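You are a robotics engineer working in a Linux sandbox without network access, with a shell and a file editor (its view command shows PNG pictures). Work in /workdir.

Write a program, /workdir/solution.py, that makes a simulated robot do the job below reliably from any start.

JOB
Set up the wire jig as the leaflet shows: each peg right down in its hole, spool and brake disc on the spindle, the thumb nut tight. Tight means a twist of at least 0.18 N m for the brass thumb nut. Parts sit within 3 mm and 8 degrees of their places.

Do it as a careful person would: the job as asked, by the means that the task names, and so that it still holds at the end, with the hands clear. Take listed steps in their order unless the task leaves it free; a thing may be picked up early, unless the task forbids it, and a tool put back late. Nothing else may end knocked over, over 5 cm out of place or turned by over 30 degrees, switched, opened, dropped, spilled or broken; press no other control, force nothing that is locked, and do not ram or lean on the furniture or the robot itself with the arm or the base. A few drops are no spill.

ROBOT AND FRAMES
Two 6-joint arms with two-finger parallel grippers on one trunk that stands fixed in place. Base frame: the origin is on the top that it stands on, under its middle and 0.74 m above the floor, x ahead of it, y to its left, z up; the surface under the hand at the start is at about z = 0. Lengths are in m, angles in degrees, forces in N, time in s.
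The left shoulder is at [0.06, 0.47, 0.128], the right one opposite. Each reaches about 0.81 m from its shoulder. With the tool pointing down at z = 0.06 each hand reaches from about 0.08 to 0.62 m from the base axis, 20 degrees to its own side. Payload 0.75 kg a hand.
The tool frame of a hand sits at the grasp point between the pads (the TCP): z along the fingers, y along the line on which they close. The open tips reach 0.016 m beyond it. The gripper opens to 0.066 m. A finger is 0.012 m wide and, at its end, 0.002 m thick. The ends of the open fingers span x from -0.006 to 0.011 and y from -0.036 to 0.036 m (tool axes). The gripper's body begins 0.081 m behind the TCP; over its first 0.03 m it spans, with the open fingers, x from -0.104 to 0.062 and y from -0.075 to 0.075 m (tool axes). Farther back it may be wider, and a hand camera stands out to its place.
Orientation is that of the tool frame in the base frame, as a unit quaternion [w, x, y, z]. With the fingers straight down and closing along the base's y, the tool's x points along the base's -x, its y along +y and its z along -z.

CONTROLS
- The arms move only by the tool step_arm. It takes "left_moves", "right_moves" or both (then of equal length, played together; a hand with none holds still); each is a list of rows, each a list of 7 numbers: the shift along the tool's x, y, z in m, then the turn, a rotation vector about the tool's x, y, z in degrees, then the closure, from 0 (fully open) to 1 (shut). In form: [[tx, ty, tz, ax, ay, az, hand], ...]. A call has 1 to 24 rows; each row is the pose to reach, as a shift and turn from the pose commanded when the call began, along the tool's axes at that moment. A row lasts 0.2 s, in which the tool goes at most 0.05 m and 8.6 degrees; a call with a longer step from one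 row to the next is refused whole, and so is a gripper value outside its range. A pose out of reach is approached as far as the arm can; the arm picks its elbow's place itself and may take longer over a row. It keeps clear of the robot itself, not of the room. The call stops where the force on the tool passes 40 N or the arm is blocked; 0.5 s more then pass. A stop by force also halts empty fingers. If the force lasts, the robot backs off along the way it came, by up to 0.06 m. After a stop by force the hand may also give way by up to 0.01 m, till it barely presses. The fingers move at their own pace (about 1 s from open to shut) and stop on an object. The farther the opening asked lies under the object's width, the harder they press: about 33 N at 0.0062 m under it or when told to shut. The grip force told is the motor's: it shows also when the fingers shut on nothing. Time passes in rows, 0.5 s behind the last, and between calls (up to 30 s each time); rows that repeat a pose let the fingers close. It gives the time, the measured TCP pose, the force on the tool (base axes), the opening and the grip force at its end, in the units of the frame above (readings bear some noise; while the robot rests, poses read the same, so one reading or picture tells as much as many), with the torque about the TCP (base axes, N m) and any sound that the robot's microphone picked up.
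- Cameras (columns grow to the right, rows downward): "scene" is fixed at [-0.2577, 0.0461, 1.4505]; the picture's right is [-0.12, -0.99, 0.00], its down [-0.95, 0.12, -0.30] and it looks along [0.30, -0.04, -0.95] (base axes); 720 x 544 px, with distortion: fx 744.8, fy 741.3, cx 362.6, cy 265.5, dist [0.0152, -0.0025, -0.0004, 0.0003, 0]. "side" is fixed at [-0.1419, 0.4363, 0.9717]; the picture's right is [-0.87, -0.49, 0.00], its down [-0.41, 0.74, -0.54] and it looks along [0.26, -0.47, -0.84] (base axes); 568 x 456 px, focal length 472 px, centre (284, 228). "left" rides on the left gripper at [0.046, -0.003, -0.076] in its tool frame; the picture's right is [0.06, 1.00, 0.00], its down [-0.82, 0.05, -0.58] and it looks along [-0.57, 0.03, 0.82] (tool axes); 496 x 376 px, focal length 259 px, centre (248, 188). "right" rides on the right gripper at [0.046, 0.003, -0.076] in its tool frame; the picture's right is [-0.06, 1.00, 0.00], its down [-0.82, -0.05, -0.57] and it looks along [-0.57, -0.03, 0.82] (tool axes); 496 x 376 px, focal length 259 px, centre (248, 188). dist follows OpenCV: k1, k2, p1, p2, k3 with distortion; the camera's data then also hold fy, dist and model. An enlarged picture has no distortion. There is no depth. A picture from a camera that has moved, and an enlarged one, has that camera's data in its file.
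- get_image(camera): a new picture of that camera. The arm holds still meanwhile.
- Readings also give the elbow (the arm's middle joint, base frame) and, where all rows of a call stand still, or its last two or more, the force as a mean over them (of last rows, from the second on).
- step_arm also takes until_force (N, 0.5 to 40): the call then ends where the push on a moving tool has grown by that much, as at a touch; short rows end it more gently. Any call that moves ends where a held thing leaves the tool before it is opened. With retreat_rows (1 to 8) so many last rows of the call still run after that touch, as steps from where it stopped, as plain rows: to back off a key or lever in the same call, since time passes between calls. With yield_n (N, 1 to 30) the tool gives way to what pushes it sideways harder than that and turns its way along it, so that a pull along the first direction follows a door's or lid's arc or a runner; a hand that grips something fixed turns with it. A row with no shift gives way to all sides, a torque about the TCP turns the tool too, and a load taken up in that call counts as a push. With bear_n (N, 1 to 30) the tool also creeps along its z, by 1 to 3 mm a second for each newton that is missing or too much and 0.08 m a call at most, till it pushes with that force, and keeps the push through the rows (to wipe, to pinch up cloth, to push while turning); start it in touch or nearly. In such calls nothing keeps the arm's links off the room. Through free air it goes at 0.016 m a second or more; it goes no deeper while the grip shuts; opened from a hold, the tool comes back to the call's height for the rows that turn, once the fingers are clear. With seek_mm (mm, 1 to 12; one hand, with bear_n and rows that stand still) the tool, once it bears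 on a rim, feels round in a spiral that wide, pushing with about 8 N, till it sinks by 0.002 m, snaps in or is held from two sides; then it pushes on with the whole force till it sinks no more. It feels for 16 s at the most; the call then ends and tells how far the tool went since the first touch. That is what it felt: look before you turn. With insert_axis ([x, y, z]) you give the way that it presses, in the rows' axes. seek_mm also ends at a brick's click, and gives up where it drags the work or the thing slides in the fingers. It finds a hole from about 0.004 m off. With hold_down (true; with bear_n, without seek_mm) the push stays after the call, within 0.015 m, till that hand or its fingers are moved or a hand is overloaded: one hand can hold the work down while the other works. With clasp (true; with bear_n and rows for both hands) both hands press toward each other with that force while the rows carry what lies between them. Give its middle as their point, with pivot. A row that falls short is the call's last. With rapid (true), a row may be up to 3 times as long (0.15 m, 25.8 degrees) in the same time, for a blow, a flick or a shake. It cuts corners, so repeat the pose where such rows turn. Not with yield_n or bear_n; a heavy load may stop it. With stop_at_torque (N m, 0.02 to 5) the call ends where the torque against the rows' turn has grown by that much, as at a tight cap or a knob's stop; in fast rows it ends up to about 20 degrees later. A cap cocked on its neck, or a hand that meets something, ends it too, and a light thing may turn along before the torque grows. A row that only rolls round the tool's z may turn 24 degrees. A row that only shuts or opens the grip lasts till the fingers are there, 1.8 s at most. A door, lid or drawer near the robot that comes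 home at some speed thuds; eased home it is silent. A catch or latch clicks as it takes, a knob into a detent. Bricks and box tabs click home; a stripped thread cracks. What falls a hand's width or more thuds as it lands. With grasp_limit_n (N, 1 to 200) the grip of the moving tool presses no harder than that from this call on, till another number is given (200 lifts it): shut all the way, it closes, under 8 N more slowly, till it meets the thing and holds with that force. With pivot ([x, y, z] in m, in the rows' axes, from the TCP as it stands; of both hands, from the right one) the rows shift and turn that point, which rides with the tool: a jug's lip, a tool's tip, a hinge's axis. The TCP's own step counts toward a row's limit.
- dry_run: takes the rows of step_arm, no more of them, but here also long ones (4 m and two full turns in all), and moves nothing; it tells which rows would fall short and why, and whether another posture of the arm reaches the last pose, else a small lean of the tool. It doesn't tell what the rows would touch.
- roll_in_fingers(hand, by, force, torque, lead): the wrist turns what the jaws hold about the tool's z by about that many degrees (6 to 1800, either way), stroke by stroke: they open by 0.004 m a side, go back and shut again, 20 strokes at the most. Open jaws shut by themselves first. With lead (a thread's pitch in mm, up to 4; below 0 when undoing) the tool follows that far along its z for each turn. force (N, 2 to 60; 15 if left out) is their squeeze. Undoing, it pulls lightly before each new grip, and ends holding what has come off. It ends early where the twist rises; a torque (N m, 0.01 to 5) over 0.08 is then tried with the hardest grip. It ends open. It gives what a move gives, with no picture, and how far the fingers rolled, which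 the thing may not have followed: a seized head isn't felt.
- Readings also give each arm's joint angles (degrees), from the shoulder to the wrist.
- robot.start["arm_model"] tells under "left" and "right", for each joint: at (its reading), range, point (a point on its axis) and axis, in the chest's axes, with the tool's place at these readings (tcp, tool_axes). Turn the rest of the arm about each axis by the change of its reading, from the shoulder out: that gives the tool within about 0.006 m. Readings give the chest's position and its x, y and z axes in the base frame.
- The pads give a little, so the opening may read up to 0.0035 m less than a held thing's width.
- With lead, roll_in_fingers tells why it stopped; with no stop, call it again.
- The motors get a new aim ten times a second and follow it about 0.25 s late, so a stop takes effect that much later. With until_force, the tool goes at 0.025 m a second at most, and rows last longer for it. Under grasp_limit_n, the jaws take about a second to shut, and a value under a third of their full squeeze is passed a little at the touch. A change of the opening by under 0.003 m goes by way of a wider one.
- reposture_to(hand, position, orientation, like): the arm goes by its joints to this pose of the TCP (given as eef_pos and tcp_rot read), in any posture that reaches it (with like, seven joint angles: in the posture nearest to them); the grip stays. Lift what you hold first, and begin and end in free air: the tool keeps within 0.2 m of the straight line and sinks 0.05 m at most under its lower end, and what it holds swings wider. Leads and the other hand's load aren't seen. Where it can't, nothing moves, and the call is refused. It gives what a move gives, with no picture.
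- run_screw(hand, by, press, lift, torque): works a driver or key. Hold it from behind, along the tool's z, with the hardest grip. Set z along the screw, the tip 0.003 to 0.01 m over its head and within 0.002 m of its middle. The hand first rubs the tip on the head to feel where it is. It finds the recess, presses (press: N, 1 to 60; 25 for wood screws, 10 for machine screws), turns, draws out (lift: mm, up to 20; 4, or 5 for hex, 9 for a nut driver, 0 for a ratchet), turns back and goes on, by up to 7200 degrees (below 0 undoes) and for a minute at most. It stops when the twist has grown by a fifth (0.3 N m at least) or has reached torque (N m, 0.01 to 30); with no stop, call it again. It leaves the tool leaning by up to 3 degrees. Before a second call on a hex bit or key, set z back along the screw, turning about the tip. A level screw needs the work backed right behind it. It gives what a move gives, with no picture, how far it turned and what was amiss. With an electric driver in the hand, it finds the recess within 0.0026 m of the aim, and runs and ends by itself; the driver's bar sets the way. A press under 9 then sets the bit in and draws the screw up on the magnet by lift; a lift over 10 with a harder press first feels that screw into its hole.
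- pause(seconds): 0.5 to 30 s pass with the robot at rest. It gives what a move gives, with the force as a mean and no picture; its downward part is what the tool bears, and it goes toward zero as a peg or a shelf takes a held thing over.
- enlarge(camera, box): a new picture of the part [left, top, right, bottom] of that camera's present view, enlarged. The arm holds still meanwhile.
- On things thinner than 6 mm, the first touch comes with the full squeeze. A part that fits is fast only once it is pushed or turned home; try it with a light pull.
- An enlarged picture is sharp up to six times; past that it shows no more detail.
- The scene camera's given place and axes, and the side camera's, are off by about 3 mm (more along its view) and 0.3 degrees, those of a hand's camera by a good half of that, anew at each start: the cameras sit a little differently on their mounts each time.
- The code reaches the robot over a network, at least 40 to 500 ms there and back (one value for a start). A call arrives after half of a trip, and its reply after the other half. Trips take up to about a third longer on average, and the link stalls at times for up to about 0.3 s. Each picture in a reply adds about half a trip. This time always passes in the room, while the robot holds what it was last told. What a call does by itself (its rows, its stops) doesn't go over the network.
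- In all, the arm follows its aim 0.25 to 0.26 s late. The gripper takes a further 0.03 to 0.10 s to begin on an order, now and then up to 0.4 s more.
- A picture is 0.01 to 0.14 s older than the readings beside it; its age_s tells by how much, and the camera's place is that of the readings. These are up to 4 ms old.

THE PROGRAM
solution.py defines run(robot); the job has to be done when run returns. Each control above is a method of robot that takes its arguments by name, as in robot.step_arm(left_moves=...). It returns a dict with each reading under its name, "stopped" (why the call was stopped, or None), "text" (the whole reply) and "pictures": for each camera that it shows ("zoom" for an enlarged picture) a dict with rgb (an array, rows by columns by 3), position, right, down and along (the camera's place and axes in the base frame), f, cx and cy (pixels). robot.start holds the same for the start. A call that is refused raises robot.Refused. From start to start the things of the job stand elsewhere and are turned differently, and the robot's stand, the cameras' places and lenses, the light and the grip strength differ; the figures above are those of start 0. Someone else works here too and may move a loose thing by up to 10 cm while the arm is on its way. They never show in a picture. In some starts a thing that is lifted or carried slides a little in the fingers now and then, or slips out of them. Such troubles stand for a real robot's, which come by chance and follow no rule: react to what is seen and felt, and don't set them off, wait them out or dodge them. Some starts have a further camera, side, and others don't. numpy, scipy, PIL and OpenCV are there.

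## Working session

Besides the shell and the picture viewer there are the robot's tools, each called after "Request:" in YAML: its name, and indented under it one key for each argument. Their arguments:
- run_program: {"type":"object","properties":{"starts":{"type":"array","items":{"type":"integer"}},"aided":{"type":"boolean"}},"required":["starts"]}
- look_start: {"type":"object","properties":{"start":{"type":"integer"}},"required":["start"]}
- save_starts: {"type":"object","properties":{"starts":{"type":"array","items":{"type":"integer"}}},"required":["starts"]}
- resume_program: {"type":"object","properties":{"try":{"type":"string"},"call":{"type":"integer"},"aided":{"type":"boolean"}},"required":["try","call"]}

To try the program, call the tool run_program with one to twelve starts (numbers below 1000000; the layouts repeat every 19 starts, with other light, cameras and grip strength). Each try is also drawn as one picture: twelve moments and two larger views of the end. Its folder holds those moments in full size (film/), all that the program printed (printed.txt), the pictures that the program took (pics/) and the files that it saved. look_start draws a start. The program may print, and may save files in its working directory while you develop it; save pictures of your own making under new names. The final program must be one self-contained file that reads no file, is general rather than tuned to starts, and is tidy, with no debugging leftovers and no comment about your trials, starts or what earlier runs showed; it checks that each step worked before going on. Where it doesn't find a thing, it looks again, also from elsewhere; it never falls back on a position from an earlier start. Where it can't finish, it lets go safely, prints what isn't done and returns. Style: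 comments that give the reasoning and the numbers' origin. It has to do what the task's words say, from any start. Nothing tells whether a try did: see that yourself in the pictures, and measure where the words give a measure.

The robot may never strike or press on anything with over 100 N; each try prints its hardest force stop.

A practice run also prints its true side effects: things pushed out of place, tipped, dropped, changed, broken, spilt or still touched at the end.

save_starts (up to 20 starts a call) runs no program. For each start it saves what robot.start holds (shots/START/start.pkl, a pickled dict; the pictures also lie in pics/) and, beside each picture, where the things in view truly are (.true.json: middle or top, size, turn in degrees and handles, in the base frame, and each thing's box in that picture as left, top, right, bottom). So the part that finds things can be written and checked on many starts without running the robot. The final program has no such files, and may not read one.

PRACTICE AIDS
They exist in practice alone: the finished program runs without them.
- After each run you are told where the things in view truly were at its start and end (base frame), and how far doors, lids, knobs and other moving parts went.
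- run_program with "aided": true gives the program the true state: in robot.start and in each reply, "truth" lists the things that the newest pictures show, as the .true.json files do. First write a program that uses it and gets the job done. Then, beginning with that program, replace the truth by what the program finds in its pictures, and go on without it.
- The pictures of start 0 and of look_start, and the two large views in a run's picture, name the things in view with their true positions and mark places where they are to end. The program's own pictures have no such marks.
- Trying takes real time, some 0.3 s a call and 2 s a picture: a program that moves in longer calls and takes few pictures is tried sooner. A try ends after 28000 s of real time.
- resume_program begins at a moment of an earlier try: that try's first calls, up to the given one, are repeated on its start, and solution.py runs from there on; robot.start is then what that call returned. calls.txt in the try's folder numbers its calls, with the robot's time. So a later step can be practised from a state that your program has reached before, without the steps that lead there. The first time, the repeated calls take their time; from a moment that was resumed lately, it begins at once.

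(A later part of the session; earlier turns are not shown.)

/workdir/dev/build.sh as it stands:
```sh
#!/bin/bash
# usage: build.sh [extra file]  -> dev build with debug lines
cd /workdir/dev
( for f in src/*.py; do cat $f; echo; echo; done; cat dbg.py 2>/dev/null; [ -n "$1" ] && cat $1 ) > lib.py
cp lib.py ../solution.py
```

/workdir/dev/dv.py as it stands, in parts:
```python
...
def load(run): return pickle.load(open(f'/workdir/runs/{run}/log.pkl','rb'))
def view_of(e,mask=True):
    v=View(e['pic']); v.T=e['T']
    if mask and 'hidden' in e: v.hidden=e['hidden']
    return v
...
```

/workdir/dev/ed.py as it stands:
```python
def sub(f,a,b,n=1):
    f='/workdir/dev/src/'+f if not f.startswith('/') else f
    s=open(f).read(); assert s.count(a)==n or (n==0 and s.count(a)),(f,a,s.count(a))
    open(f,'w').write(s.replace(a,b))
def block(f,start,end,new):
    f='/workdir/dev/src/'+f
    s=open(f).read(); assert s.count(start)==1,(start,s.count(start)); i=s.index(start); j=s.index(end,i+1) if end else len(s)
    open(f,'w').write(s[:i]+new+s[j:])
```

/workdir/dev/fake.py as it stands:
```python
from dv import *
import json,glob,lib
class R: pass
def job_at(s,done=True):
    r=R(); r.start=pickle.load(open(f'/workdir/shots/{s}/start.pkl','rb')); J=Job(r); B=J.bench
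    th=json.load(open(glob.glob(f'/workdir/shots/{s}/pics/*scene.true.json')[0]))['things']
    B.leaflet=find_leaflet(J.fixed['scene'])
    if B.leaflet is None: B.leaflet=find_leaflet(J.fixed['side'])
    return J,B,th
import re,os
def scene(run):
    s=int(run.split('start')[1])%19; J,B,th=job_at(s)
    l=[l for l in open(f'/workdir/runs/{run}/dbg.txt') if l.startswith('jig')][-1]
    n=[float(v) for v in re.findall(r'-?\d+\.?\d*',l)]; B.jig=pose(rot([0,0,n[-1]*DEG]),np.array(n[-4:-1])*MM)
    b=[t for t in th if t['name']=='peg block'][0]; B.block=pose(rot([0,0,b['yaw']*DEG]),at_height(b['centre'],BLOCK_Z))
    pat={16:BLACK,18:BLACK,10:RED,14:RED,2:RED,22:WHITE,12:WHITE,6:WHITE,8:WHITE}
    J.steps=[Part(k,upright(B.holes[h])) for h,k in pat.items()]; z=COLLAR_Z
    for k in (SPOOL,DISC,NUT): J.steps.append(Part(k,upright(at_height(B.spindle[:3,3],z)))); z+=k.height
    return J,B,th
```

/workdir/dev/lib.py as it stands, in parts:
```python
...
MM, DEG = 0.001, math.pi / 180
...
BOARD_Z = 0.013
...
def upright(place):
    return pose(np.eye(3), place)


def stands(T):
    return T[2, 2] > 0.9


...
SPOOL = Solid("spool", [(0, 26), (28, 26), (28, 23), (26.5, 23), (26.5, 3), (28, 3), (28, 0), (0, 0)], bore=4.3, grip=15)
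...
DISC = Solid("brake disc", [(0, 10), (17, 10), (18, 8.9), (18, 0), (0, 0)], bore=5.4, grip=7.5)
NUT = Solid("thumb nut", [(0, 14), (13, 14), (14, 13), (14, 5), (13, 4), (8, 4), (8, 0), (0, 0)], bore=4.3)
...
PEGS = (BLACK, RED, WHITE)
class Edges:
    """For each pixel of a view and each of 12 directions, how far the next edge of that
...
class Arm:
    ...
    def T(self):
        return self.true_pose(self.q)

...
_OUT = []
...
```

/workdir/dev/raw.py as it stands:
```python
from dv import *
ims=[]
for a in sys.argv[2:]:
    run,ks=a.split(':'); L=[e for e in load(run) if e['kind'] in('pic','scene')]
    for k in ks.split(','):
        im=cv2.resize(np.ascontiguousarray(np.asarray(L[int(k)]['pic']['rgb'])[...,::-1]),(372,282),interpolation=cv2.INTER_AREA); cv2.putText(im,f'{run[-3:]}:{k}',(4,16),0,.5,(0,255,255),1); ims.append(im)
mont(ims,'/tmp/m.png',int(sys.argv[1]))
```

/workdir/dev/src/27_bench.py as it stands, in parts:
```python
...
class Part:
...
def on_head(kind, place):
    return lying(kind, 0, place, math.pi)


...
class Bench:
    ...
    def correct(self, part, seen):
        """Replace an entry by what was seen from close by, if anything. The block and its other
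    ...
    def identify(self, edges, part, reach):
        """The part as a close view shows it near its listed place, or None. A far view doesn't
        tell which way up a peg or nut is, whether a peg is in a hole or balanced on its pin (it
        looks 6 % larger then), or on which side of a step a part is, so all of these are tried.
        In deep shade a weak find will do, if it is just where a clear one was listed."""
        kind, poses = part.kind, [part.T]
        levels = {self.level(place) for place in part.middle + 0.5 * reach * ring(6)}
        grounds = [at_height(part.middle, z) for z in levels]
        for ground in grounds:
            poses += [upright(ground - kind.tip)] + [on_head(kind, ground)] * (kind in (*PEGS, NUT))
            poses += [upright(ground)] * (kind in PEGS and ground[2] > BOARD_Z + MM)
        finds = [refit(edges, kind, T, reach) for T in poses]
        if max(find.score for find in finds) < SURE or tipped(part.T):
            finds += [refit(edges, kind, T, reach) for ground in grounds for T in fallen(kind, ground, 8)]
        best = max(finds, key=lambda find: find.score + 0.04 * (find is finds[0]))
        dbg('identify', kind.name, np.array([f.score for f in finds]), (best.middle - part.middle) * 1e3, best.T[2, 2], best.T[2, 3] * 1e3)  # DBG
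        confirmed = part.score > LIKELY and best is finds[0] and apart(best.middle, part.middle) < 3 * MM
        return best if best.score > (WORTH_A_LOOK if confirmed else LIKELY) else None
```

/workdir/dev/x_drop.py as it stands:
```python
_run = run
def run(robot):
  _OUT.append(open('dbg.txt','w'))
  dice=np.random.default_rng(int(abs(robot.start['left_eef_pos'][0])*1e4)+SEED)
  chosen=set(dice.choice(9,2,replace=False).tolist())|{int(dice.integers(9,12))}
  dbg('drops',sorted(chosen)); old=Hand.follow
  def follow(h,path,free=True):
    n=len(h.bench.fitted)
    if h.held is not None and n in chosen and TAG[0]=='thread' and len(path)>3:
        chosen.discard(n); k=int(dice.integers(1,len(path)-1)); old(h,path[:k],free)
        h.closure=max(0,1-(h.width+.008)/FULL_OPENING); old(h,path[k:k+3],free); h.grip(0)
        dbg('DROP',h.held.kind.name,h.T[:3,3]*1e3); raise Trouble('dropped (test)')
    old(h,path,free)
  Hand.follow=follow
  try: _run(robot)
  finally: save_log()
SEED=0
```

Request:
run_program:
  starts: [207,208,209,210,211,213,214,215]

```text
start 207: the program crashed; ended at 65 s after 30 calls; force stops 0; side effects: none; picture: runs/024_start207/film.png
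truly, at the start (base frame, m): large black peg middle [0.28, 0.264, 0.025], turned -123.0 degrees; large black peg middle [0.267, 0.153, 0.025], turned -123.0 degrees; medium red peg middle [0.211, 0.249, 0.025], turned -123.0 degrees; medium red peg middle [0.322, 0.236, 0.025], turned -123.0 degrees; medium red peg middle [0.225, 0.18, 0.025], turned -123.0 degrees; small white peg middle [0.238, 0.291, 0.025], turned -123.0 degrees; small white peg middle [0.295, 0.195, 0.025], turned -123.0 degrees; small white peg middle [0.184, 0.207, 0.025], turned -123.0 degrees; small white peg middle [0.253, 0.222, 0.025], turned -123.0 degrees; jig wire spool middle [0.18, -0.176, 0.013], turned -124.0 degrees; brake disc middle [0.37, -0.25, 0.005], turned -64.0 degrees; brass thumb nut middle [0.469, -0.42, 0.007], turned -149.0 degrees; peg block middle [0.253, 0.222, 0.011], turned -123.0 degrees; leaflet middle [0.567, 0.003, 0.133], turned -89.0 degrees
truly, at the end (base frame, m): large black peg middle [0.28, 0.264, 0.025], turned -123.0 degrees; large black peg middle [0.267, 0.153, 0.025], turned -123.0 degrees; medium red peg middle [0.211, 0.249, 0.025], turned -123.0 degrees; medium red peg middle [0.322, 0.236, 0.025], turned -123.0 degrees; medium red peg middle [0.225, 0.18, 0.025], turned -123.0 degrees; small white peg middle [0.238, 0.291, 0.025], turned -123.0 degrees; small white peg middle [0.295, 0.195, 0.025], turned -123.0 degrees; small white peg middle [0.184, 0.207, 0.025], turned -123.0 degrees; small white peg middle [0.253, 0.222, 0.025], turned -123.0 degrees; jig wire spool middle [0.18, -0.176, 0.013], turned -124.0 degrees; brake disc middle [0.37, -0.25, 0.005], turned -64.0 degrees; brass thumb nut middle [0.469, -0.42, 0.007],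 turned -149.0 degrees; peg block middle [0.253, 0.222, 0.011], turned -123.0 degrees; leaflet middle [0.567, 0.003, 0.133], turned -89.0 degrees
Traceback (most recent call last):
  File "solution.py", line 1847, in run
    try: _run(robot)
         ~~~~^^^^^^^
  File "solution.py", line 1805, in run
    job.work()
    ~~~~~~~~^^
  File "solution.py", line 1792, in work
    if not self.do(step) and step.kind not in PEGS:
           ~~~~~~~^^^^^^
  File "solution.py", line 1776, in do
    hand = self.fit(step)
  File "solution.py", line 1693, in fit
    part = self.locate(kind)
  File "solution.py", line 1651, in locate
    if not self.bench.lacking(self.wanted(), LIKELY) and (seen := best_listed(1)):
                                                                  ~~~~~~~~~~~^^^
  File "solution.py", line 1644, in best_listed
    if parts and (seen := self.inspect(max(parts, key=urgency))):
                          ~~~~~~~~~~~~^^^^^^^^^^^^^^^^^^^^^^^^^
  File "solution.py", line 1633, in inspect
    seen = self.bench.identify(hand.close_up(part.kind, part.T, reach + 0.01), part, reach)
  File "solution.py", line 810, in identify
    poses += [upright(ground)] * (kind in PEGS and ground[2] > BOARD_Z + MM)
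             ~~~~~~~~~~~~~~~~~~^~~~~~~~~~~~~~~~~~~~~~~~~~~~~~~~~~~~~~~~~~~~~
TypeError: can't multiply sequence by non-int of type 'numpy.bool'

start 208: the program crashed; ended at 57 s after 30 calls; force stops 0; side effects: none; picture: runs/024_start208/film.png
truly, at the start (base frame, m): large black peg middle [0.256, 0.295, 0.025], turned -74.0 degrees; large black peg middle [0.332, 0.213, 0.025], turned -74.0 degrees; medium red peg middle [0.222, 0.233, 0.025], turned -74.0 degrees; medium red peg middle [0.304, 0.309, 0.025], turned -74.0 degrees; medium red peg middle [0.284, 0.199, 0.025], turned -74.0 degrees; small white peg middle [0.208, 0.281, 0.025], turned -74.0 degrees; small white peg middle [0.318, 0.261, 0.025], turned -74.0 degrees; small white peg middle [0.236, 0.185, 0.025], turned -74.0 degrees; small white peg middle [0.27, 0.247, 0.025], turned -74.0 degrees; jig wire spool middle [0.238, -0.257, 0.013], turned 119.0 degrees; brake disc middle [0.319, -0.3, 0.005], turned 139.0 degrees; brass thumb nut middle [0.401, -0.385, 0.007], turned 77.0 degrees; brass wire spool middle [0.58, -0.545, 0.013], turned -90.0 degrees; copper wire spool middle [0.61, -0.465, 0.013], turned -90.0 degrees; peg block middle [0.27, 0.247, 0.011], turned -74.0 degrees; leaflet middle [0.562, -0.118, 0.133], turned -87.0 degrees
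truly, at the end (base frame, m): large black peg middle [0.256, 0.295, 0.025], turned -74.0 degrees; large black peg middle [0.332, 0.213, 0.025], turned -74.0 degrees; medium red peg middle [0.222, 0.233, 0.025], turned -74.0 degrees; medium red peg middle [0.304, 0.309, 0.025], turned -74.0 degrees; medium red peg middle [0.284, 0.199, 0.025], turned -74.0 degrees; small white peg middle [0.208, 0.281, 0.025], turned -74.0 degrees; small white peg middle [0.318, 0.261, 0.025], turned -74.0 degrees; small white peg middle [0.236, 0.185, 0.025], turned -74.0 degrees; small white peg middle [0.27, 0.247, 0.025], turned -74.0 degrees; jig wire spool middle [0.238, -0.257, 0.013], turned 119.0 degrees; brake disc middle [0.319, -0.3, 0.005], turned 139.0 degrees; brass thumb nut middle [0.401, -0.385, 0.007], turned 77.0 degrees; peg block middle [0.27, 0.247, 0.011], turned -74.0 degrees; brass wire spool middle [0.58, -0.545, 0.013], turned -90.0 degrees; copper wire spool middle [0.61, -0.465, 0.013], turned -90.0 degrees
Traceback (most recent call last):
  File "solution.py", line 1847, in run
    try: _run(robot)
         ~~~~^^^^^^^
  File "solution.py", line 1805, in run
    job.work()
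    ~~~~~~~~^^
  File "solution.py", line 1792, in work
    if not self.do(step) and step.kind not in PEGS:
           ~~~~~~~^^^^^^
  File "solution.py", line 1776, in do
    hand = self.fit(step)
  File "solution.py", line 1693, in fit
    part = self.locate(kind)
  File "solution.py", line 1651, in locate
    if not self.bench.lacking(self.wanted(), LIKELY) and (seen := best_listed(1)):
                                                                  ~~~~~~~~~~~^^^
  File "solution.py", line 1644, in best_listed
    if parts and (seen := self.inspect(max(parts, key=urgency))):
                          ~~~~~~~~~~~~^^^^^^^^^^^^^^^^^^^^^^^^^
  File "solution.py", line 1633, in inspect
    seen = self.bench.identify(hand.close_up(part.kind, part.T, reach + 0.01), part, reach)
  File "solution.py", line 810, in identify
    poses += [upright(ground)] * (kind in PEGS and ground[2] > BOARD_Z + MM)
             ~~~~~~~~~~~~~~~~~~^~~~~~~~~~~~~~~~~~~~~~~~~~~~~~~~~~~~~~~~~~~~~
TypeError: can't multiply sequence by non-int of type 'numpy.bool'

start 209: the program crashed; ended at 81 s after 35 calls; force stops 0; side effects: none; picture: runs/024_start209/film.png
truly, at the start (base frame, m): large black peg middle [0.145, 0.293, 0.025], turned -115.0 degrees; large black peg middle [0.149, 0.181, 0.025], turned -115.0 degrees; medium red peg middle [0.078, 0.268, 0.025], turned -115.0 degrees; medium red peg middle [0.19, 0.272, 0.025], turned -115.0 degrees; medium red peg middle [0.103, 0.202, 0.025], turned -115.0 degrees; small white peg middle [0.099, 0.314, 0.025], turned -115.0 degrees; small white peg middle [0.169, 0.227, 0.025], turned -115.0 degrees; small white peg middle [0.058, 0.223, 0.025], turned -115.0 degrees; small white peg middle [0.124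, 0.248, 0.025], turned -115.0 degrees; jig wire spool middle [0.017, -0.218, 0.013], turned -88.0 degrees; brake disc middle [0.195, -0.263, 0.005], turned 74.0 degrees; brass thumb nut middle [0.122, -0.251, 0.007], turned 94.0 degrees; brass wire spool middle [0.48, -0.545, 0.013], turned -90.0 degrees; copper wire spool middle [0.51, -0.465, 0.013], turned -90.0 degrees; peg block middle [0.124, 0.248, 0.011], turned -115.0 degrees
truly, at the end (base frame, m): large black peg middle [0.145, 0.293, 0.025], turned -115.0 degrees; large black peg middle [0.149, 0.181, 0.025], turned -115.0 degrees; medium red peg middle [0.078, 0.268, 0.025], turned -115.0 degrees; medium red peg middle [0.19, 0.272, 0.025], turned -115.0 degrees; medium red peg middle [0.103, 0.202, 0.025], turned -115.0 degrees; small white peg middle [0.099, 0.314, 0.025], turned -115.0 degrees; small white peg middle [0.169, 0.227, 0.025], turned -115.0 degrees; small white peg middle [0.058, 0.223, 0.025], turned -115.0 degrees; small white peg middle [0.124, 0.248, 0.025], turned -115.0 degrees; jig wire spool middle [0.017, -0.218, 0.013], turned -88.0 degrees; brake disc middle [0.195, -0.263, 0.005], turned 74.0 degrees; brass thumb nut middle [0.122, -0.251, 0.007], turned 94.0 degrees; peg block middle [0.124, 0.248, 0.011], turned -115.0 degrees; brass wire spool middle [0.48, -0.545, 0.013], turned -90.0 degrees; copper wire spool middle [0.51, -0.465, 0.013], turned -90.0 degrees; leaflet middle [0.463, -0.013, 0.133], turned -89.0 degrees
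Traceback (most recent call last):
  File "solution.py", line 1847, in run
    try: _run(robot)
         ~~~~^^^^^^^
  File "solution.py", line 1805, in run
    job.work()
    ~~~~~~~~^^
  File "solution.py", line 1792, in work
    if not self.do(step) and step.kind not in PEGS:
           ~~~~~~~^^^^^^
  File "solution.py", line 1776, in do
    hand = self.fit(step)
  File "solution.py", line 1693, in fit
    part = self.locate(kind)
  File "solution.py", line 1651, in locate
    if not self.bench.lacking(self.wanted(), LIKELY) and (seen := best_listed(1)):
                                                                  ~~~~~~~~~~~^^^
  File "solution.py", line 1644, in best_listed
    if parts and (seen := self.inspect(max(parts, key=urgency))):
                          ~~~~~~~~~~~~^^^^^^^^^^^^^^^^^^^^^^^^^
  File "solution.py", line 1633, in inspect
    seen = self.bench.identify(hand.close_up(part.kind, part.T, reach + 0.01), part, reach)
  File "solution.py", line 810, in identify
    poses += [upright(ground)] * (kind in PEGS and ground[2] > BOARD_Z + MM)
             ~~~~~~~~~~~~~~~~~~^~~~~~~~~~~~~~~~~~~~~~~~~~~~~~~~~~~~~~~~~~~~~
TypeError: can't multiply sequence by non-int of type 'numpy.bool'

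start 210: the program crashed; ended at 63 s after 29 calls; force stops 0; side effects: none; picture: runs/024_start210/film.png
truly, at the start (base frame, m): large black peg middle [0.134, 0.288, 0.025], turned -69.0 degrees; large black peg middle [0.217, 0.213, 0.025], turned -69.0 degrees; medium red peg middle [0.105, 0.223, 0.025], turned -69.0 degrees; medium red peg middle [0.18, 0.306, 0.025], turned -69.0 degrees; medium red peg middle [0.17, 0.194, 0.025], turned -69.0 degrees; small white peg middle [0.087, 0.269, 0.025], turned -69.0 degrees; small white peg middle [0.198, 0.259, 0.025], turned -69.0 degrees; small white peg middle [0.123, 0.176, 0.025], turned -69.0 degrees; small white peg middle [0.152, 0.241, 0.025], turned -69.0 degrees; jig wire spool middle [0.061, -0.322, 0.013], turned 29.0 degrees; brake disc middle [0.253, -0.23, 0.005], turned 168.0 degrees; brass thumb nut middle [0.326, -0.271, 0.007], turned 61.0 degrees; brass wire spool middle [0.53, -0.545, 0.013], turned -90.0 degrees; copper wire spool middle [0.56, -0.465, 0.013], turned -90.0 degrees; peg block middle [0.152, 0.241, 0.011], turned -69.0 degrees
truly, at the end (base frame, m): large black peg middle [0.134, 0.288, 0.025], turned -69.0 degrees; large black peg middle [0.217, 0.213, 0.025], turned -69.0 degrees; medium red peg middle [0.105, 0.223, 0.025], turned -69.0 degrees; medium red peg middle [0.18, 0.306, 0.025], turned -69.0 degrees; medium red peg middle [0.17, 0.194, 0.025], turned -69.0 degrees; small white peg middle [0.087, 0.269, 0.025], turned -69.0 degrees; small white peg middle [0.198, 0.259, 0.025], turned -69.0 degrees; small white peg middle [0.123, 0.176, 0.025], turned -69.0 degrees; small white peg middle [0.152, 0.241, 0.025], turned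 -69.0 degrees; jig wire spool middle [0.061, -0.322, 0.013], turned 29.0 degrees; brake disc middle [0.253, -0.23, 0.005], turned 168.0 degrees; brass thumb nut middle [0.326, -0.271, 0.007], turned 61.0 degrees; peg block middle [0.152, 0.241, 0.011], turned -69.0 degrees; brass wire spool middle [0.53, -0.545, 0.013], turned -90.0 degrees; copper wire spool middle [0.56, -0.465, 0.013], turned -90.0 degrees; leaflet middle [0.479, -0.029, 0.133], turned -84.0 degrees
Traceback (most recent call last):
  File "solution.py", line 1847, in run
    try: _run(robot)
         ~~~~^^^^^^^
  File "solution.py", line 1805, in run
    job.work()
    ~~~~~~~~^^
  File "solution.py", line 1792, in work
    if not self.do(step) and step.kind not in PEGS:
           ~~~~~~~^^^^^^
  File "solution.py", line 1776, in do
    hand = self.fit(step)
  File "solution.py", line 1693, in fit
    part = self.locate(kind)
  File "solution.py", line 1651, in locate
    if not self.bench.lacking(self.wanted(), LIKELY) and (seen := best_listed(1)):
                                                                  ~~~~~~~~~~~^^^
  File "solution.py", line 1644, in best_listed
    if parts and (seen := self.inspect(max(parts, key=urgency))):
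                          ~~~~~~~~~~~~^^^^^^^^^^^^^^^^^^^^^^^^^
  File "solution.py", line 1633, in inspect
    seen = self.bench.identify(hand.close_up(part.kind, part.T, reach + 0.01), part, reach)
  File "solution.py", line 810, in identify
    poses += [upright(ground)] * (kind in PEGS and ground[2] > BOARD_Z + MM)
             ~~~~~~~~~~~~~~~~~~^~~~~~~~~~~~~~~~~~~~~~~~~~~~~~~~~~~~~~~~~~~~~
TypeError: can't multiply sequence by non-int of type 'numpy.bool'

start 211: the program crashed; ended at 61 s after 29 calls; force stops 0; side effects: none; picture: runs/024_start211/film.png
truly, at the start (base frame, m): large black peg middle [0.212, 0.263, 0.025], turned -55.0 degrees; large black peg middle [0.31, 0.21, 0.025], turned -55.0 degrees; medium red peg middle [0.199, 0.194, 0.025], turned -55.0 degrees; medium red peg middle [0.253, 0.292, 0.025], turned -55.0 degrees; medium red peg middle [0.269, 0.181, 0.025], turned -55.0 degrees; small white peg middle [0.171, 0.235, 0.025], turned -55.0 degrees; small white peg middle [0.282, 0.251, 0.025], turned -55.0 degrees; small white peg middle [0.228, 0.153, 0.025], turned -55.0 degrees; small white peg middle [0.24, 0.222, 0.025], turned -55.0 degrees; jig wire spool middle [0.138, -0.297, 0.013], turned 58.0 degrees; brake disc middle [0.311, -0.248, 0.005], turned -176.0 degrees; brass thumb nut middle [0.294, -0.355, 0.007], turned 155.0 degrees; leaflet middle [0.55, -0.045, 0.133], turned -87.0 degrees; peg block middle [0.24, 0.222, 0.011], turned -55.0 degrees
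truly, at the end (base frame, m): large black peg middle [0.212, 0.263, 0.025], turned -55.0 degrees; large black peg middle [0.31, 0.21, 0.025], turned -55.0 degrees; medium red peg middle [0.199, 0.194, 0.025], turned -55.0 degrees; medium red peg middle [0.253, 0.292, 0.025], turned -55.0 degrees; medium red peg middle [0.269, 0.181, 0.025], turned -55.0 degrees; small white peg middle [0.171, 0.235, 0.025], turned -55.0 degrees; small white peg middle [0.282, 0.251, 0.025], turned -55.0 degrees; small white peg middle [0.228, 0.153, 0.025], turned -55.0 degrees; small white peg middle [0.24, 0.222, 0.025], turned -55.0 degrees; jig wire spool middle [0.138, -0.297, 0.013], turned 58.0 degrees; brake disc middle [0.311, -0.248, 0.005], turned -176.0 degrees; brass thumb nut middle [0.294, -0.355, 0.007], turned 155.0 degrees; peg block middle [0.24, 0.222, 0.011], turned -55.0 degrees; leaflet middle [0.55, -0.045, 0.133], turned -87.0 degrees
Traceback (most recent call last):
  File "solution.py", line 1847, in run
    try: _run(robot)
         ~~~~^^^^^^^
  File "solution.py", line 1805, in run
    job.work()
    ~~~~~~~~^^
  File "solution.py", line 1792, in work
    if not self.do(step) and step.kind not in PEGS:
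           ~~~~~~~^^^^^^
  File "solution.py", line 1776, in do
    hand = self.fit(step)
  File "solution.py", line 1693, in fit
    part = self.locate(kind)
  File "solution.py", line 1651, in locate
    if not self.bench.lacking(self.wanted(), LIKELY) and (seen := best_listed(1)):
                                                                  ~~~~~~~~~~~^^^
  File "solution.py", line 1644, in best_listed
    if parts and (seen := self.inspect(max(parts, key=urgency))):
                          ~~~~~~~~~~~~^^^^^^^^^^^^^^^^^^^^^^^^^
  File "solution.py", line 1633, in inspect
    seen = self.bench.identify(hand.close_up(part.kind, part.T, reach + 0.01), part, reach)
  File "solution.py", line 810, in identify
    poses += [upright(ground)] * (kind in PEGS and ground[2] > BOARD_Z + MM)
             ~~~~~~~~~~~~~~~~~~^~~~~~~~~~~~~~~~~~~~~~~~~~~~~~~~~~~~~~~~~~~~~
TypeError: can't multiply sequence by non-int of type 'numpy.bool'

start 213: the program crashed; ended at 72 s after 30 calls; force stops 0; side effects: none; picture: runs/024_start213/film.png
truly, at the start (base frame, m): large black peg middle [0.204, 0.292, 0.025], turned -121.0 degrees; large black peg middle [0.196, 0.181, 0.025], turned -121.0 degrees; medium red peg middle [0.135, 0.274, 0.025], turned -121.0 degrees; medium red peg middle [0.247, 0.267, 0.025], turned -121.0 degrees; medium red peg middle [0.153, 0.206, 0.025], turned -121.0 degrees; small white peg middle [0.161, 0.318, 0.025], turned -121.0 degrees; small white peg middle [0.221, 0.224, 0.025], turned -121.0 degrees; small white peg middle [0.11, 0.231, 0.025], turned -121.0 degrees; small white peg middle [0.178, 0.249, 0.025], turned -121.0 degrees; jig wire spool middle [0.255, -0.266, 0.013], turned -134.0 degrees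; brake disc middle [0.373, -0.217, 0.005], turned 152.0 degrees; brass thumb nut middle [0.451, -0.396, 0.007], turned -131.0 degrees; brass wire spool middle [0.58, -0.545, 0.013], turned -90.0 degrees; copper wire spool middle [0.61, -0.465, 0.013], turned -90.0 degrees; peg block middle [0.178, 0.249, 0.011], turned -121.0 degrees; leaflet middle [0.534, -0.067, 0.133], turned -91.0 degrees
truly, at the end (base frame, m): large black peg middle [0.204, 0.292, 0.025], turned -121.0 degrees; large black peg middle [0.196, 0.181, 0.025], turned -121.0 degrees; medium red peg middle [0.135, 0.274, 0.025], turned -121.0 degrees; medium red peg middle [0.247, 0.267, 0.025], turned -121.0 degrees; medium red peg middle [0.153, 0.206, 0.025], turned -121.0 degrees; small white peg middle [0.161, 0.318, 0.025], turned -121.0 degrees; small white peg middle [0.221, 0.224, 0.025], turned -121.0 degrees; small white peg middle [0.11, 0.231, 0.025], turned -121.0 degrees; small white peg middle [0.178, 0.249, 0.025], turned -121.0 degrees; jig wire spool middle [0.255, -0.266, 0.013], turned -134.0 degrees; brake disc middle [0.373, -0.217, 0.005], turned 152.0 degrees; brass thumb nut middle [0.451, -0.396, 0.007], turned -131.0 degrees; peg block middle [0.178, 0.249, 0.011], turned -121.0 degrees; brass wire spool middle [0.58, -0.545, 0.013], turned -90.0 degrees; copper wire spool middle [0.61, -0.465, 0.013], turned -90.0 degrees
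Traceback (most recent call last):
  File "solution.py", line 1847, in run
    try: _run(robot)
         ~~~~^^^^^^^
  File "solution.py", line 1805, in run
    job.work()
    ~~~~~~~~^^
  File "solution.py", line 1792, in work
    if not self.do(step) and step.kind not in PEGS:
           ~~~~~~~^^^^^^
  File "solution.py", line 1776, in do
    hand = self.fit(step)
  File "solution.py", line 1693, in fit
    part = self.locate(kind)
  File "solution.py", line 1651, in locate
    if not self.bench.lacking(self.wanted(), LIKELY) and (seen := best_listed(1)):
                                                                  ~~~~~~~~~~~^^^
  File "solution.py", line 1644, in best_listed
    if parts and (seen := self.inspect(max(parts, key=urgency))):
                          ~~~~~~~~~~~~^^^^^^^^^^^^^^^^^^^^^^^^^
  File "solution.py", line 1633, in inspect
    seen = self.bench.identify(hand.close_up(part.kind, part.T, reach + 0.01), part, reach)
  File "solution.py", line 810, in identify
    poses += [upright(ground)] * (kind in PEGS and ground[2] > BOARD_Z + MM)
             ~~~~~~~~~~~~~~~~~~^~~~~~~~~~~~~~~~~~~~~~~~~~~~~~~~~~~~~~~~~~~~~
TypeError: can't multiply sequence by non-int of type 'numpy.bool'

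start 214: the program crashed; ended at 72 s after 30 calls; force stops 0; side effects: none; picture: runs/024_start214/film.png
truly, at the start (base frame, m): large black peg middle [0.241, 0.23, 0.025], turned -91.0 degrees; large black peg middle [0.29, 0.129, 0.025], turned -91.0 degrees; medium red peg middle [0.19, 0.18, 0.025], turned -91.0 degrees; medium red peg middle [0.291, 0.229, 0.025], turned -91.0 degrees; medium red peg middle [0.24, 0.13, 0.025], turned -91.0 degrees; small white peg middle [0.191, 0.23, 0.025], turned -91.0 degrees; small white peg middle [0.29, 0.179, 0.025], turned -91.0 degrees; small white peg middle [0.19, 0.13, 0.025], turned -91.0 degrees; small white peg middle [0.24, 0.18, 0.025], turned -91.0 degrees; jig wire spool middle [0.134, -0.2, 0.013], turned -9.0 degrees; brake disc middle [0.319, -0.256, 0.005], turned -96.0 degrees; brass thumb nut middle [0.468, -0.422, 0.007], turned 8.0 degrees; leaflet middle [0.564, 0.03, 0.133], turned -97.0 degrees; peg block middle [0.24, 0.18, 0.011], turned -91.0 degrees
truly, at the end (base frame, m): large black peg middle [0.241, 0.23, 0.025], turned -91.0 degrees; large black peg middle [0.29, 0.129, 0.025], turned -91.0 degrees; medium red peg middle [0.19, 0.18, 0.025], turned -91.0 degrees; medium red peg middle [0.291, 0.229, 0.025], turned -91.0 degrees; medium red peg middle [0.24, 0.13, 0.025], turned -91.0 degrees; small white peg middle [0.191, 0.23, 0.025], turned -91.0 degrees; small white peg middle [0.29, 0.179, 0.025], turned -91.0 degrees; small white peg middle [0.19, 0.13, 0.025], turned -91.0 degrees; small white peg middle [0.24, 0.18, 0.025], turned -91.0 degrees; jig wire spool middle [0.134, -0.2, 0.013], turned -9.0 degrees; brake disc middle [0.319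, -0.256, 0.005], turned -96.0 degrees; brass thumb nut middle [0.468, -0.422, 0.007], turned 8.0 degrees; peg block middle [0.24, 0.18, 0.011], turned -91.0 degrees; leaflet middle [0.564, 0.03, 0.133], turned -97.0 degrees
Traceback (most recent call last):
  File "solution.py", line 1847, in run
    try: _run(robot)
         ~~~~^^^^^^^
  File "solution.py", line 1805, in run
    job.work()
    ~~~~~~~~^^
  File "solution.py", line 1792, in work
    if not self.do(step) and step.kind not in PEGS:
           ~~~~~~~^^^^^^
  File "solution.py", line 1776, in do
    hand = self.fit(step)
  File "solution.py", line 1693, in fit
    part = self.locate(kind)
  File "solution.py", line 1651, in locate
    if not self.bench.lacking(self.wanted(), LIKELY) and (seen := best_listed(1)):
                                                                  ~~~~~~~~~~~^^^
  File "solution.py", line 1644, in best_listed
    if parts and (seen := self.inspect(max(parts, key=urgency))):
                          ~~~~~~~~~~~~^^^^^^^^^^^^^^^^^^^^^^^^^
  File "solution.py", line 1633, in inspect
    seen = self.bench.identify(hand.close_up(part.kind, part.T, reach + 0.01), part, reach)
  File "solution.py", line 810, in identify
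    poses += [upright(ground)] * (kind in PEGS and ground[2] > BOARD_Z + MM)
             ~~~~~~~~~~~~~~~~~~^~~~~~~~~~~~~~~~~~~~~~~~~~~~~~~~~~~~~~~~~~~~~
TypeError: can't multiply sequence by non-int of type 'numpy.bool'

start 215: the program crashed; ended at 57 s after 30 calls; force stops 0; side effects: none; picture: runs/024_start215/film.png
truly, at the start (base frame, m): large black peg middle [0.308, 0.407, 0.025], turned -87.0 degrees; large black peg middle [0.363, 0.31, 0.025], turned -87.0 degrees; medium red peg middle [0.261, 0.355, 0.025], turned -87.0 degrees; medium red peg middle [0.358, 0.41, 0.025], turned -87.0 degrees; medium red peg middle [0.313, 0.307, 0.025], turned -87.0 degrees; small white peg middle [0.258, 0.405, 0.025], turned -87.0 degrees; small white peg middle [0.361, 0.36, 0.025], turned -87.0 degrees; small white peg middle [0.263, 0.305, 0.025], turned -87.0 degrees; small white peg middle [0.311, 0.357, 0.025], turned -87.0 degrees; jig wire spool middle [0.172, -0.123, 0.013], turned 13.0 degrees; brake disc middle [0.323, -0.167, 0.005], turned -175.0 degrees; brass thumb nut middle [0.215, -0.211, 0.007], turned -152.0 degrees; brass wire spool middle [0.53, -0.445, 0.013], turned -90.0 degrees; copper wire spool middle [0.56, -0.365, 0.013], turned -90.0 degrees; peg block middle [0.311, 0.357, 0.011], turned -87.0 degrees; leaflet middle [0.506, -0.066, 0.133], turned -86.0 degrees
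truly, at the end (base frame, m): large black peg middle [0.308, 0.407, 0.025], turned -87.0 degrees; large black peg middle [0.363, 0.31, 0.025], turned -87.0 degrees; medium red peg middle [0.261, 0.355, 0.025], turned -87.0 degrees; medium red peg middle [0.358, 0.41, 0.025], turned -87.0 degrees; medium red peg middle [0.313, 0.307, 0.025], turned -87.0 degrees; small white peg middle [0.258, 0.405, 0.025], turned -87.0 degrees; small white peg middle [0.361, 0.36, 0.025], turned -87.0 degrees; small white peg middle [0.263, 0.305, 0.025], turned -87.0 degrees; small white peg middle [0.311, 0.357, 0.025], turned -87.0 degrees; jig wire spool middle [0.172, -0.123, 0.013], turned 13.0 degrees; brake disc middle [0.323, -0.167, 0.005], turned -175.0 degrees; brass thumb nut middle [0.215, -0.211, 0.007], turned -152.0 degrees; peg block middle [0.311, 0.357, 0.011], turned -87.0 degrees; brass wire spool middle [0.53, -0.445, 0.013], turned -90.0 degrees; white earring card middle [0.141, -0.793, 0.039], turned -90.0 degrees; copper wire spool middle [0.56, -0.365, 0.013], turned -90.0 degrees
Traceback (most recent call last):
  File "solution.py", line 1847, in run
    try: _run(robot)
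         ~~~~^^^^^^^
  File "solution.py", line 1805, in run
    job.work()
    ~~~~~~~~^^
  File "solution.py", line 1792, in work
    if not self.do(step) and step.kind not in PEGS:
           ~~~~~~~^^^^^^
  File "solution.py", line 1776, in do
    hand = self.fit(step)
  File "solution.py", line 1693, in fit
    part = self.locate(kind)
  File "solution.py", line 1651, in locate
    if not self.bench.lacking(self.wanted(), LIKELY) and (seen := best_listed(1)):
                                                                  ~~~~~~~~~~~^^^
  File "solution.py", line 1644, in best_listed
    if parts and (seen := self.inspect(max(parts, key=urgency))):
                          ~~~~~~~~~~~~^^^^^^^^^^^^^^^^^^^^^^^^^
  File "solution.py", line 1633, in inspect
    seen = self.bench.identify(hand.close_up(part.kind, part.T, reach + 0.01), part, reach)
  File "solution.py", line 810, in identify
    poses += [upright(ground)] * (kind in PEGS and ground[2] > BOARD_Z + MM)
             ~~~~~~~~~~~~~~~~~~^~~~~~~~~~~~~~~~~~~~~~~~~~~~~~~~~~~~~~~~~~~~~
TypeError: can't multiply sequence by non-int of type 'numpy.bool'
```

```bash
cd /workdir/dev; python3 - <<'E'
from ed import *
sub('27_bench.py','''            poses += [upright(ground - kind.tip)] + [on_head(kind, ground)] * (kind in (*PEGS, NUT))
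            poses += [upright(ground)] * (kind in PEGS and ground[2] > BOARD_Z + MM)
''','''            poses.append(upright(ground - kind.tip))
            if kind in (*PEGS, NUT):
                poses.append(on_head(kind, ground))
            if kind in PEGS and ground[2] > BOARD_Z + MM:
                poses.append(upright(ground))
''')
E
./build.sh x_drop.py
cat > b3.py <<'E'
from fake import *
lib._OUT.append(open('/dev/null','w'))
K={k.name:k for k in (*PEGS,SPOOL,DISC,NUT)}
for run in sys.argv[1:]:
    J,B,th=scene(run); L=[e for e in load(run) if e['kind'] in('pic','scene')]; out=[]
    for k,e in enumerate(L):
        if e['tag']=='locate' and 'part' in e:
            v=view_of(e); kind=K[e['part']]; T=e['guess']; part=Part(kind,T,.6); B.loose=[part]
            E=Edges(v,np.clip(0.25*MM*v.f[0]/np.linalg.norm(T[:3,3]-v.eye),1.2,2.2)); blk=B.block
            p=B.identify(E,part,.014); B.correct(part,p); B.block=blk
            out.append(f"{k}{kind.name[:3]}:"+(f"{p.score:.2f}z{p.T[2,3]*1e3:.0f}"+('' if stands(p.T) else f"/{p.T[2,2]:.1f}") if p else '-'))
    print(run,' '.join(out))
E
python3 b3.py 023_start207 023_start208 023_start209 023_start210 & python3 b3.py 023_start211 023_start213 023_start214 023_start215 020_start205 020_start204; wait
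```

```text
023_start207 15bla:0.63z21 21bla:0.65z21 37bla:0.61z18/-1.0 40bla:0.44z12/0.0 47red:0.64z21 53red:0.64z21 60red:0.61z21 76red:0.58z35/0.0 83whi:0.44z21 90whi:- 100whi:- 101whi:- 102whi:0.51z21 118whi:0.45z21 125whi:- 135whi:0.50z21 147spo:0.70z-0 151bra:0.59z-0 158thu:0.57z-0
023_start208 15bla:0.67z21 22bla:0.69z21 29red:0.70z21 36red:0.71z21 42red:0.66z21 58red:0.61z32 67red:0.59z32 98red:0.66z32 107red:0.66z32 112red:- 134red:0.65z32 143red:0.65z32 169red:0.53z32 178red:0.68z32 191whi:0.78z21 198whi:0.79z21 204whi:0.68z21 211whi:0.70z21 227whi:0.52z6/0.0 230whi:0.53z6/0.0 235whi:0.72z26 242spo:0.64z-0 249bra:0.64z-0 256thu:0.62z-0 271thu:0.58z14/-1.0 276thu:- 281thu:- 286thu:- 295thu:0.53z14/-1.0 321thu:- 326thu:- 348thu:- 361thu:-
023_start209 18bla:0.63z21 25bla:0.64z21 32red:0.66z21 38red:0.69z21 45red:0.63z21 60red:0.55z9/0.0 63red:0.55z9/0.0 70whi:0.55z21 77whi:0.67z21 83whi:0.59z21 90whi:0.48z21 102whi:- 111whi:0.72z26 116whi:0.61z26 123spo:0.66z-0 130bra:0.63z-0 137thu:0.66z-0 151thu:0.57z14/-1.0 188thu:- 205thu:- 222thu:- 257whi:0.58z32/0.0
023_start210 14bla:0.72z21 21bla:0.78z21 28red:0.73z21 34red:0.73z21 41red:0.68z21 56red:0.65z9/0.0 68whi:0.79z21 75whi:0.64z21 82whi:0.72z21 89whi:0.66z21 103whi:0.60z6/0.0 106whi:0.63z6/0.0 111whi:0.63z26 118spo:0.50z-0 125bra:0.69z-0 132thu:0.67z-0 146thu:0.55z14/-1.0 171thu:-
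023_start211 14bla:0.71z21 21bla:0.63z21 28red:0.69z21 35red:0.72z21 41red:0.71z21 56red:0.63z18/-1.0 59red:0.60z9/0.0 66whi:0.67z21 72whi:0.73z21 79whi:0.63z21 86whi:0.66z21 101whi:0.50z6/0.0 109whi:0.50z6/0.0 116spo:0.61z0 130spo:0.62z0 137bra:0.64z0 144thu:0.65z0
023_start213 15bla:0.63z21 22bla:0.61z21 29red:0.61z21 36red:0.63z21 43red:0.67z21 50whi:0.53z21 57whi:0.65z21 64whi:0.67z21 70whi:0.67z21 86whi:0.65z6/0.0 97whi:- 107whi:0.54z6/0.0 115whi:- 125whi:0.49z32/0.0 130whi:0.62z26 136whi:0.62z26 143spo:0.73z-0 150bra:0.60z-0 157thu:0.58z-0 172thu:0.55z-0
023_start214 15bla:0.73z21 22bla:0.66z21 29red:0.70z21 36red:0.67z21 42red:0.68z21 58red:0.65z32 63red:0.60z32 72red:0.64z32 99red:0.69z32 104red:0.66z32 113red:0.63z32 135red:0.63z32 140red:0.66z32 149red:0.66z32 171red:0.62z32 176red:0.60z32 185red:0.68z32 194whi:0.72z21 200whi:0.74z21 207whi:0.70z21 214whi:0.70z21 221whi:- 231whi:0.58z6/0.0 236whi:0.65z26 243spo:0.62z-0 250bra:0.63z-0 257thu:0.60z-0 272thu:0.61z-0
023_start215 15bla:0.71z21 21bla:0.69z21 37bla:0.52z38/0.0 49red:0.69z21 56red:0.70z21 63red:0.72z21 70whi:0.68z21 77whi:0.64z21 83whi:0.60z21 90whi:0.60z21 106whi:0.56z37 107whi:- 141whi:0.73z37 175whi:0.59z37 176whi:- 189whi:- 211whi:0.51z37 212whi:- 213whi:- 226whi:- 235spo:0.59z-0 242bra:0.57z-0 249thu:0.67z-0 264thu:0.56z14/-1.0 294thu:-
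020_start205 14bla:0.49z21 21bla:0.47z21 28red:0.56z21 35red:0.54z21 42red:0.62z21 49whi:0.48z21 56whi:0.59z21 65whi:0.53z21 72whi:0.55z21 84spo:0.62z-0 91bra:0.56z-0 98thu:0.58z-0
020_start204 15bla:0.59z21 22bla:0.71z21 29red:0.69z21 36red:0.69z21 43red:0.61z21 50whi:- 60whi:0.57z21 67whi:0.64z21 74whi:0.64z21 81whi:- 91whi:0.42z21 103spo:0.67z-0 110bra:0.55z-0 117thu:0.68z-0
```

```bash
cd /workdir/dev; python3 raw.py 5 023_start208:271,276,281,286,295,321,326 023_start209:151,188,257 023_start210:171 023_start215:294,226 023_start207:90,125
```

```text
(no output)
```

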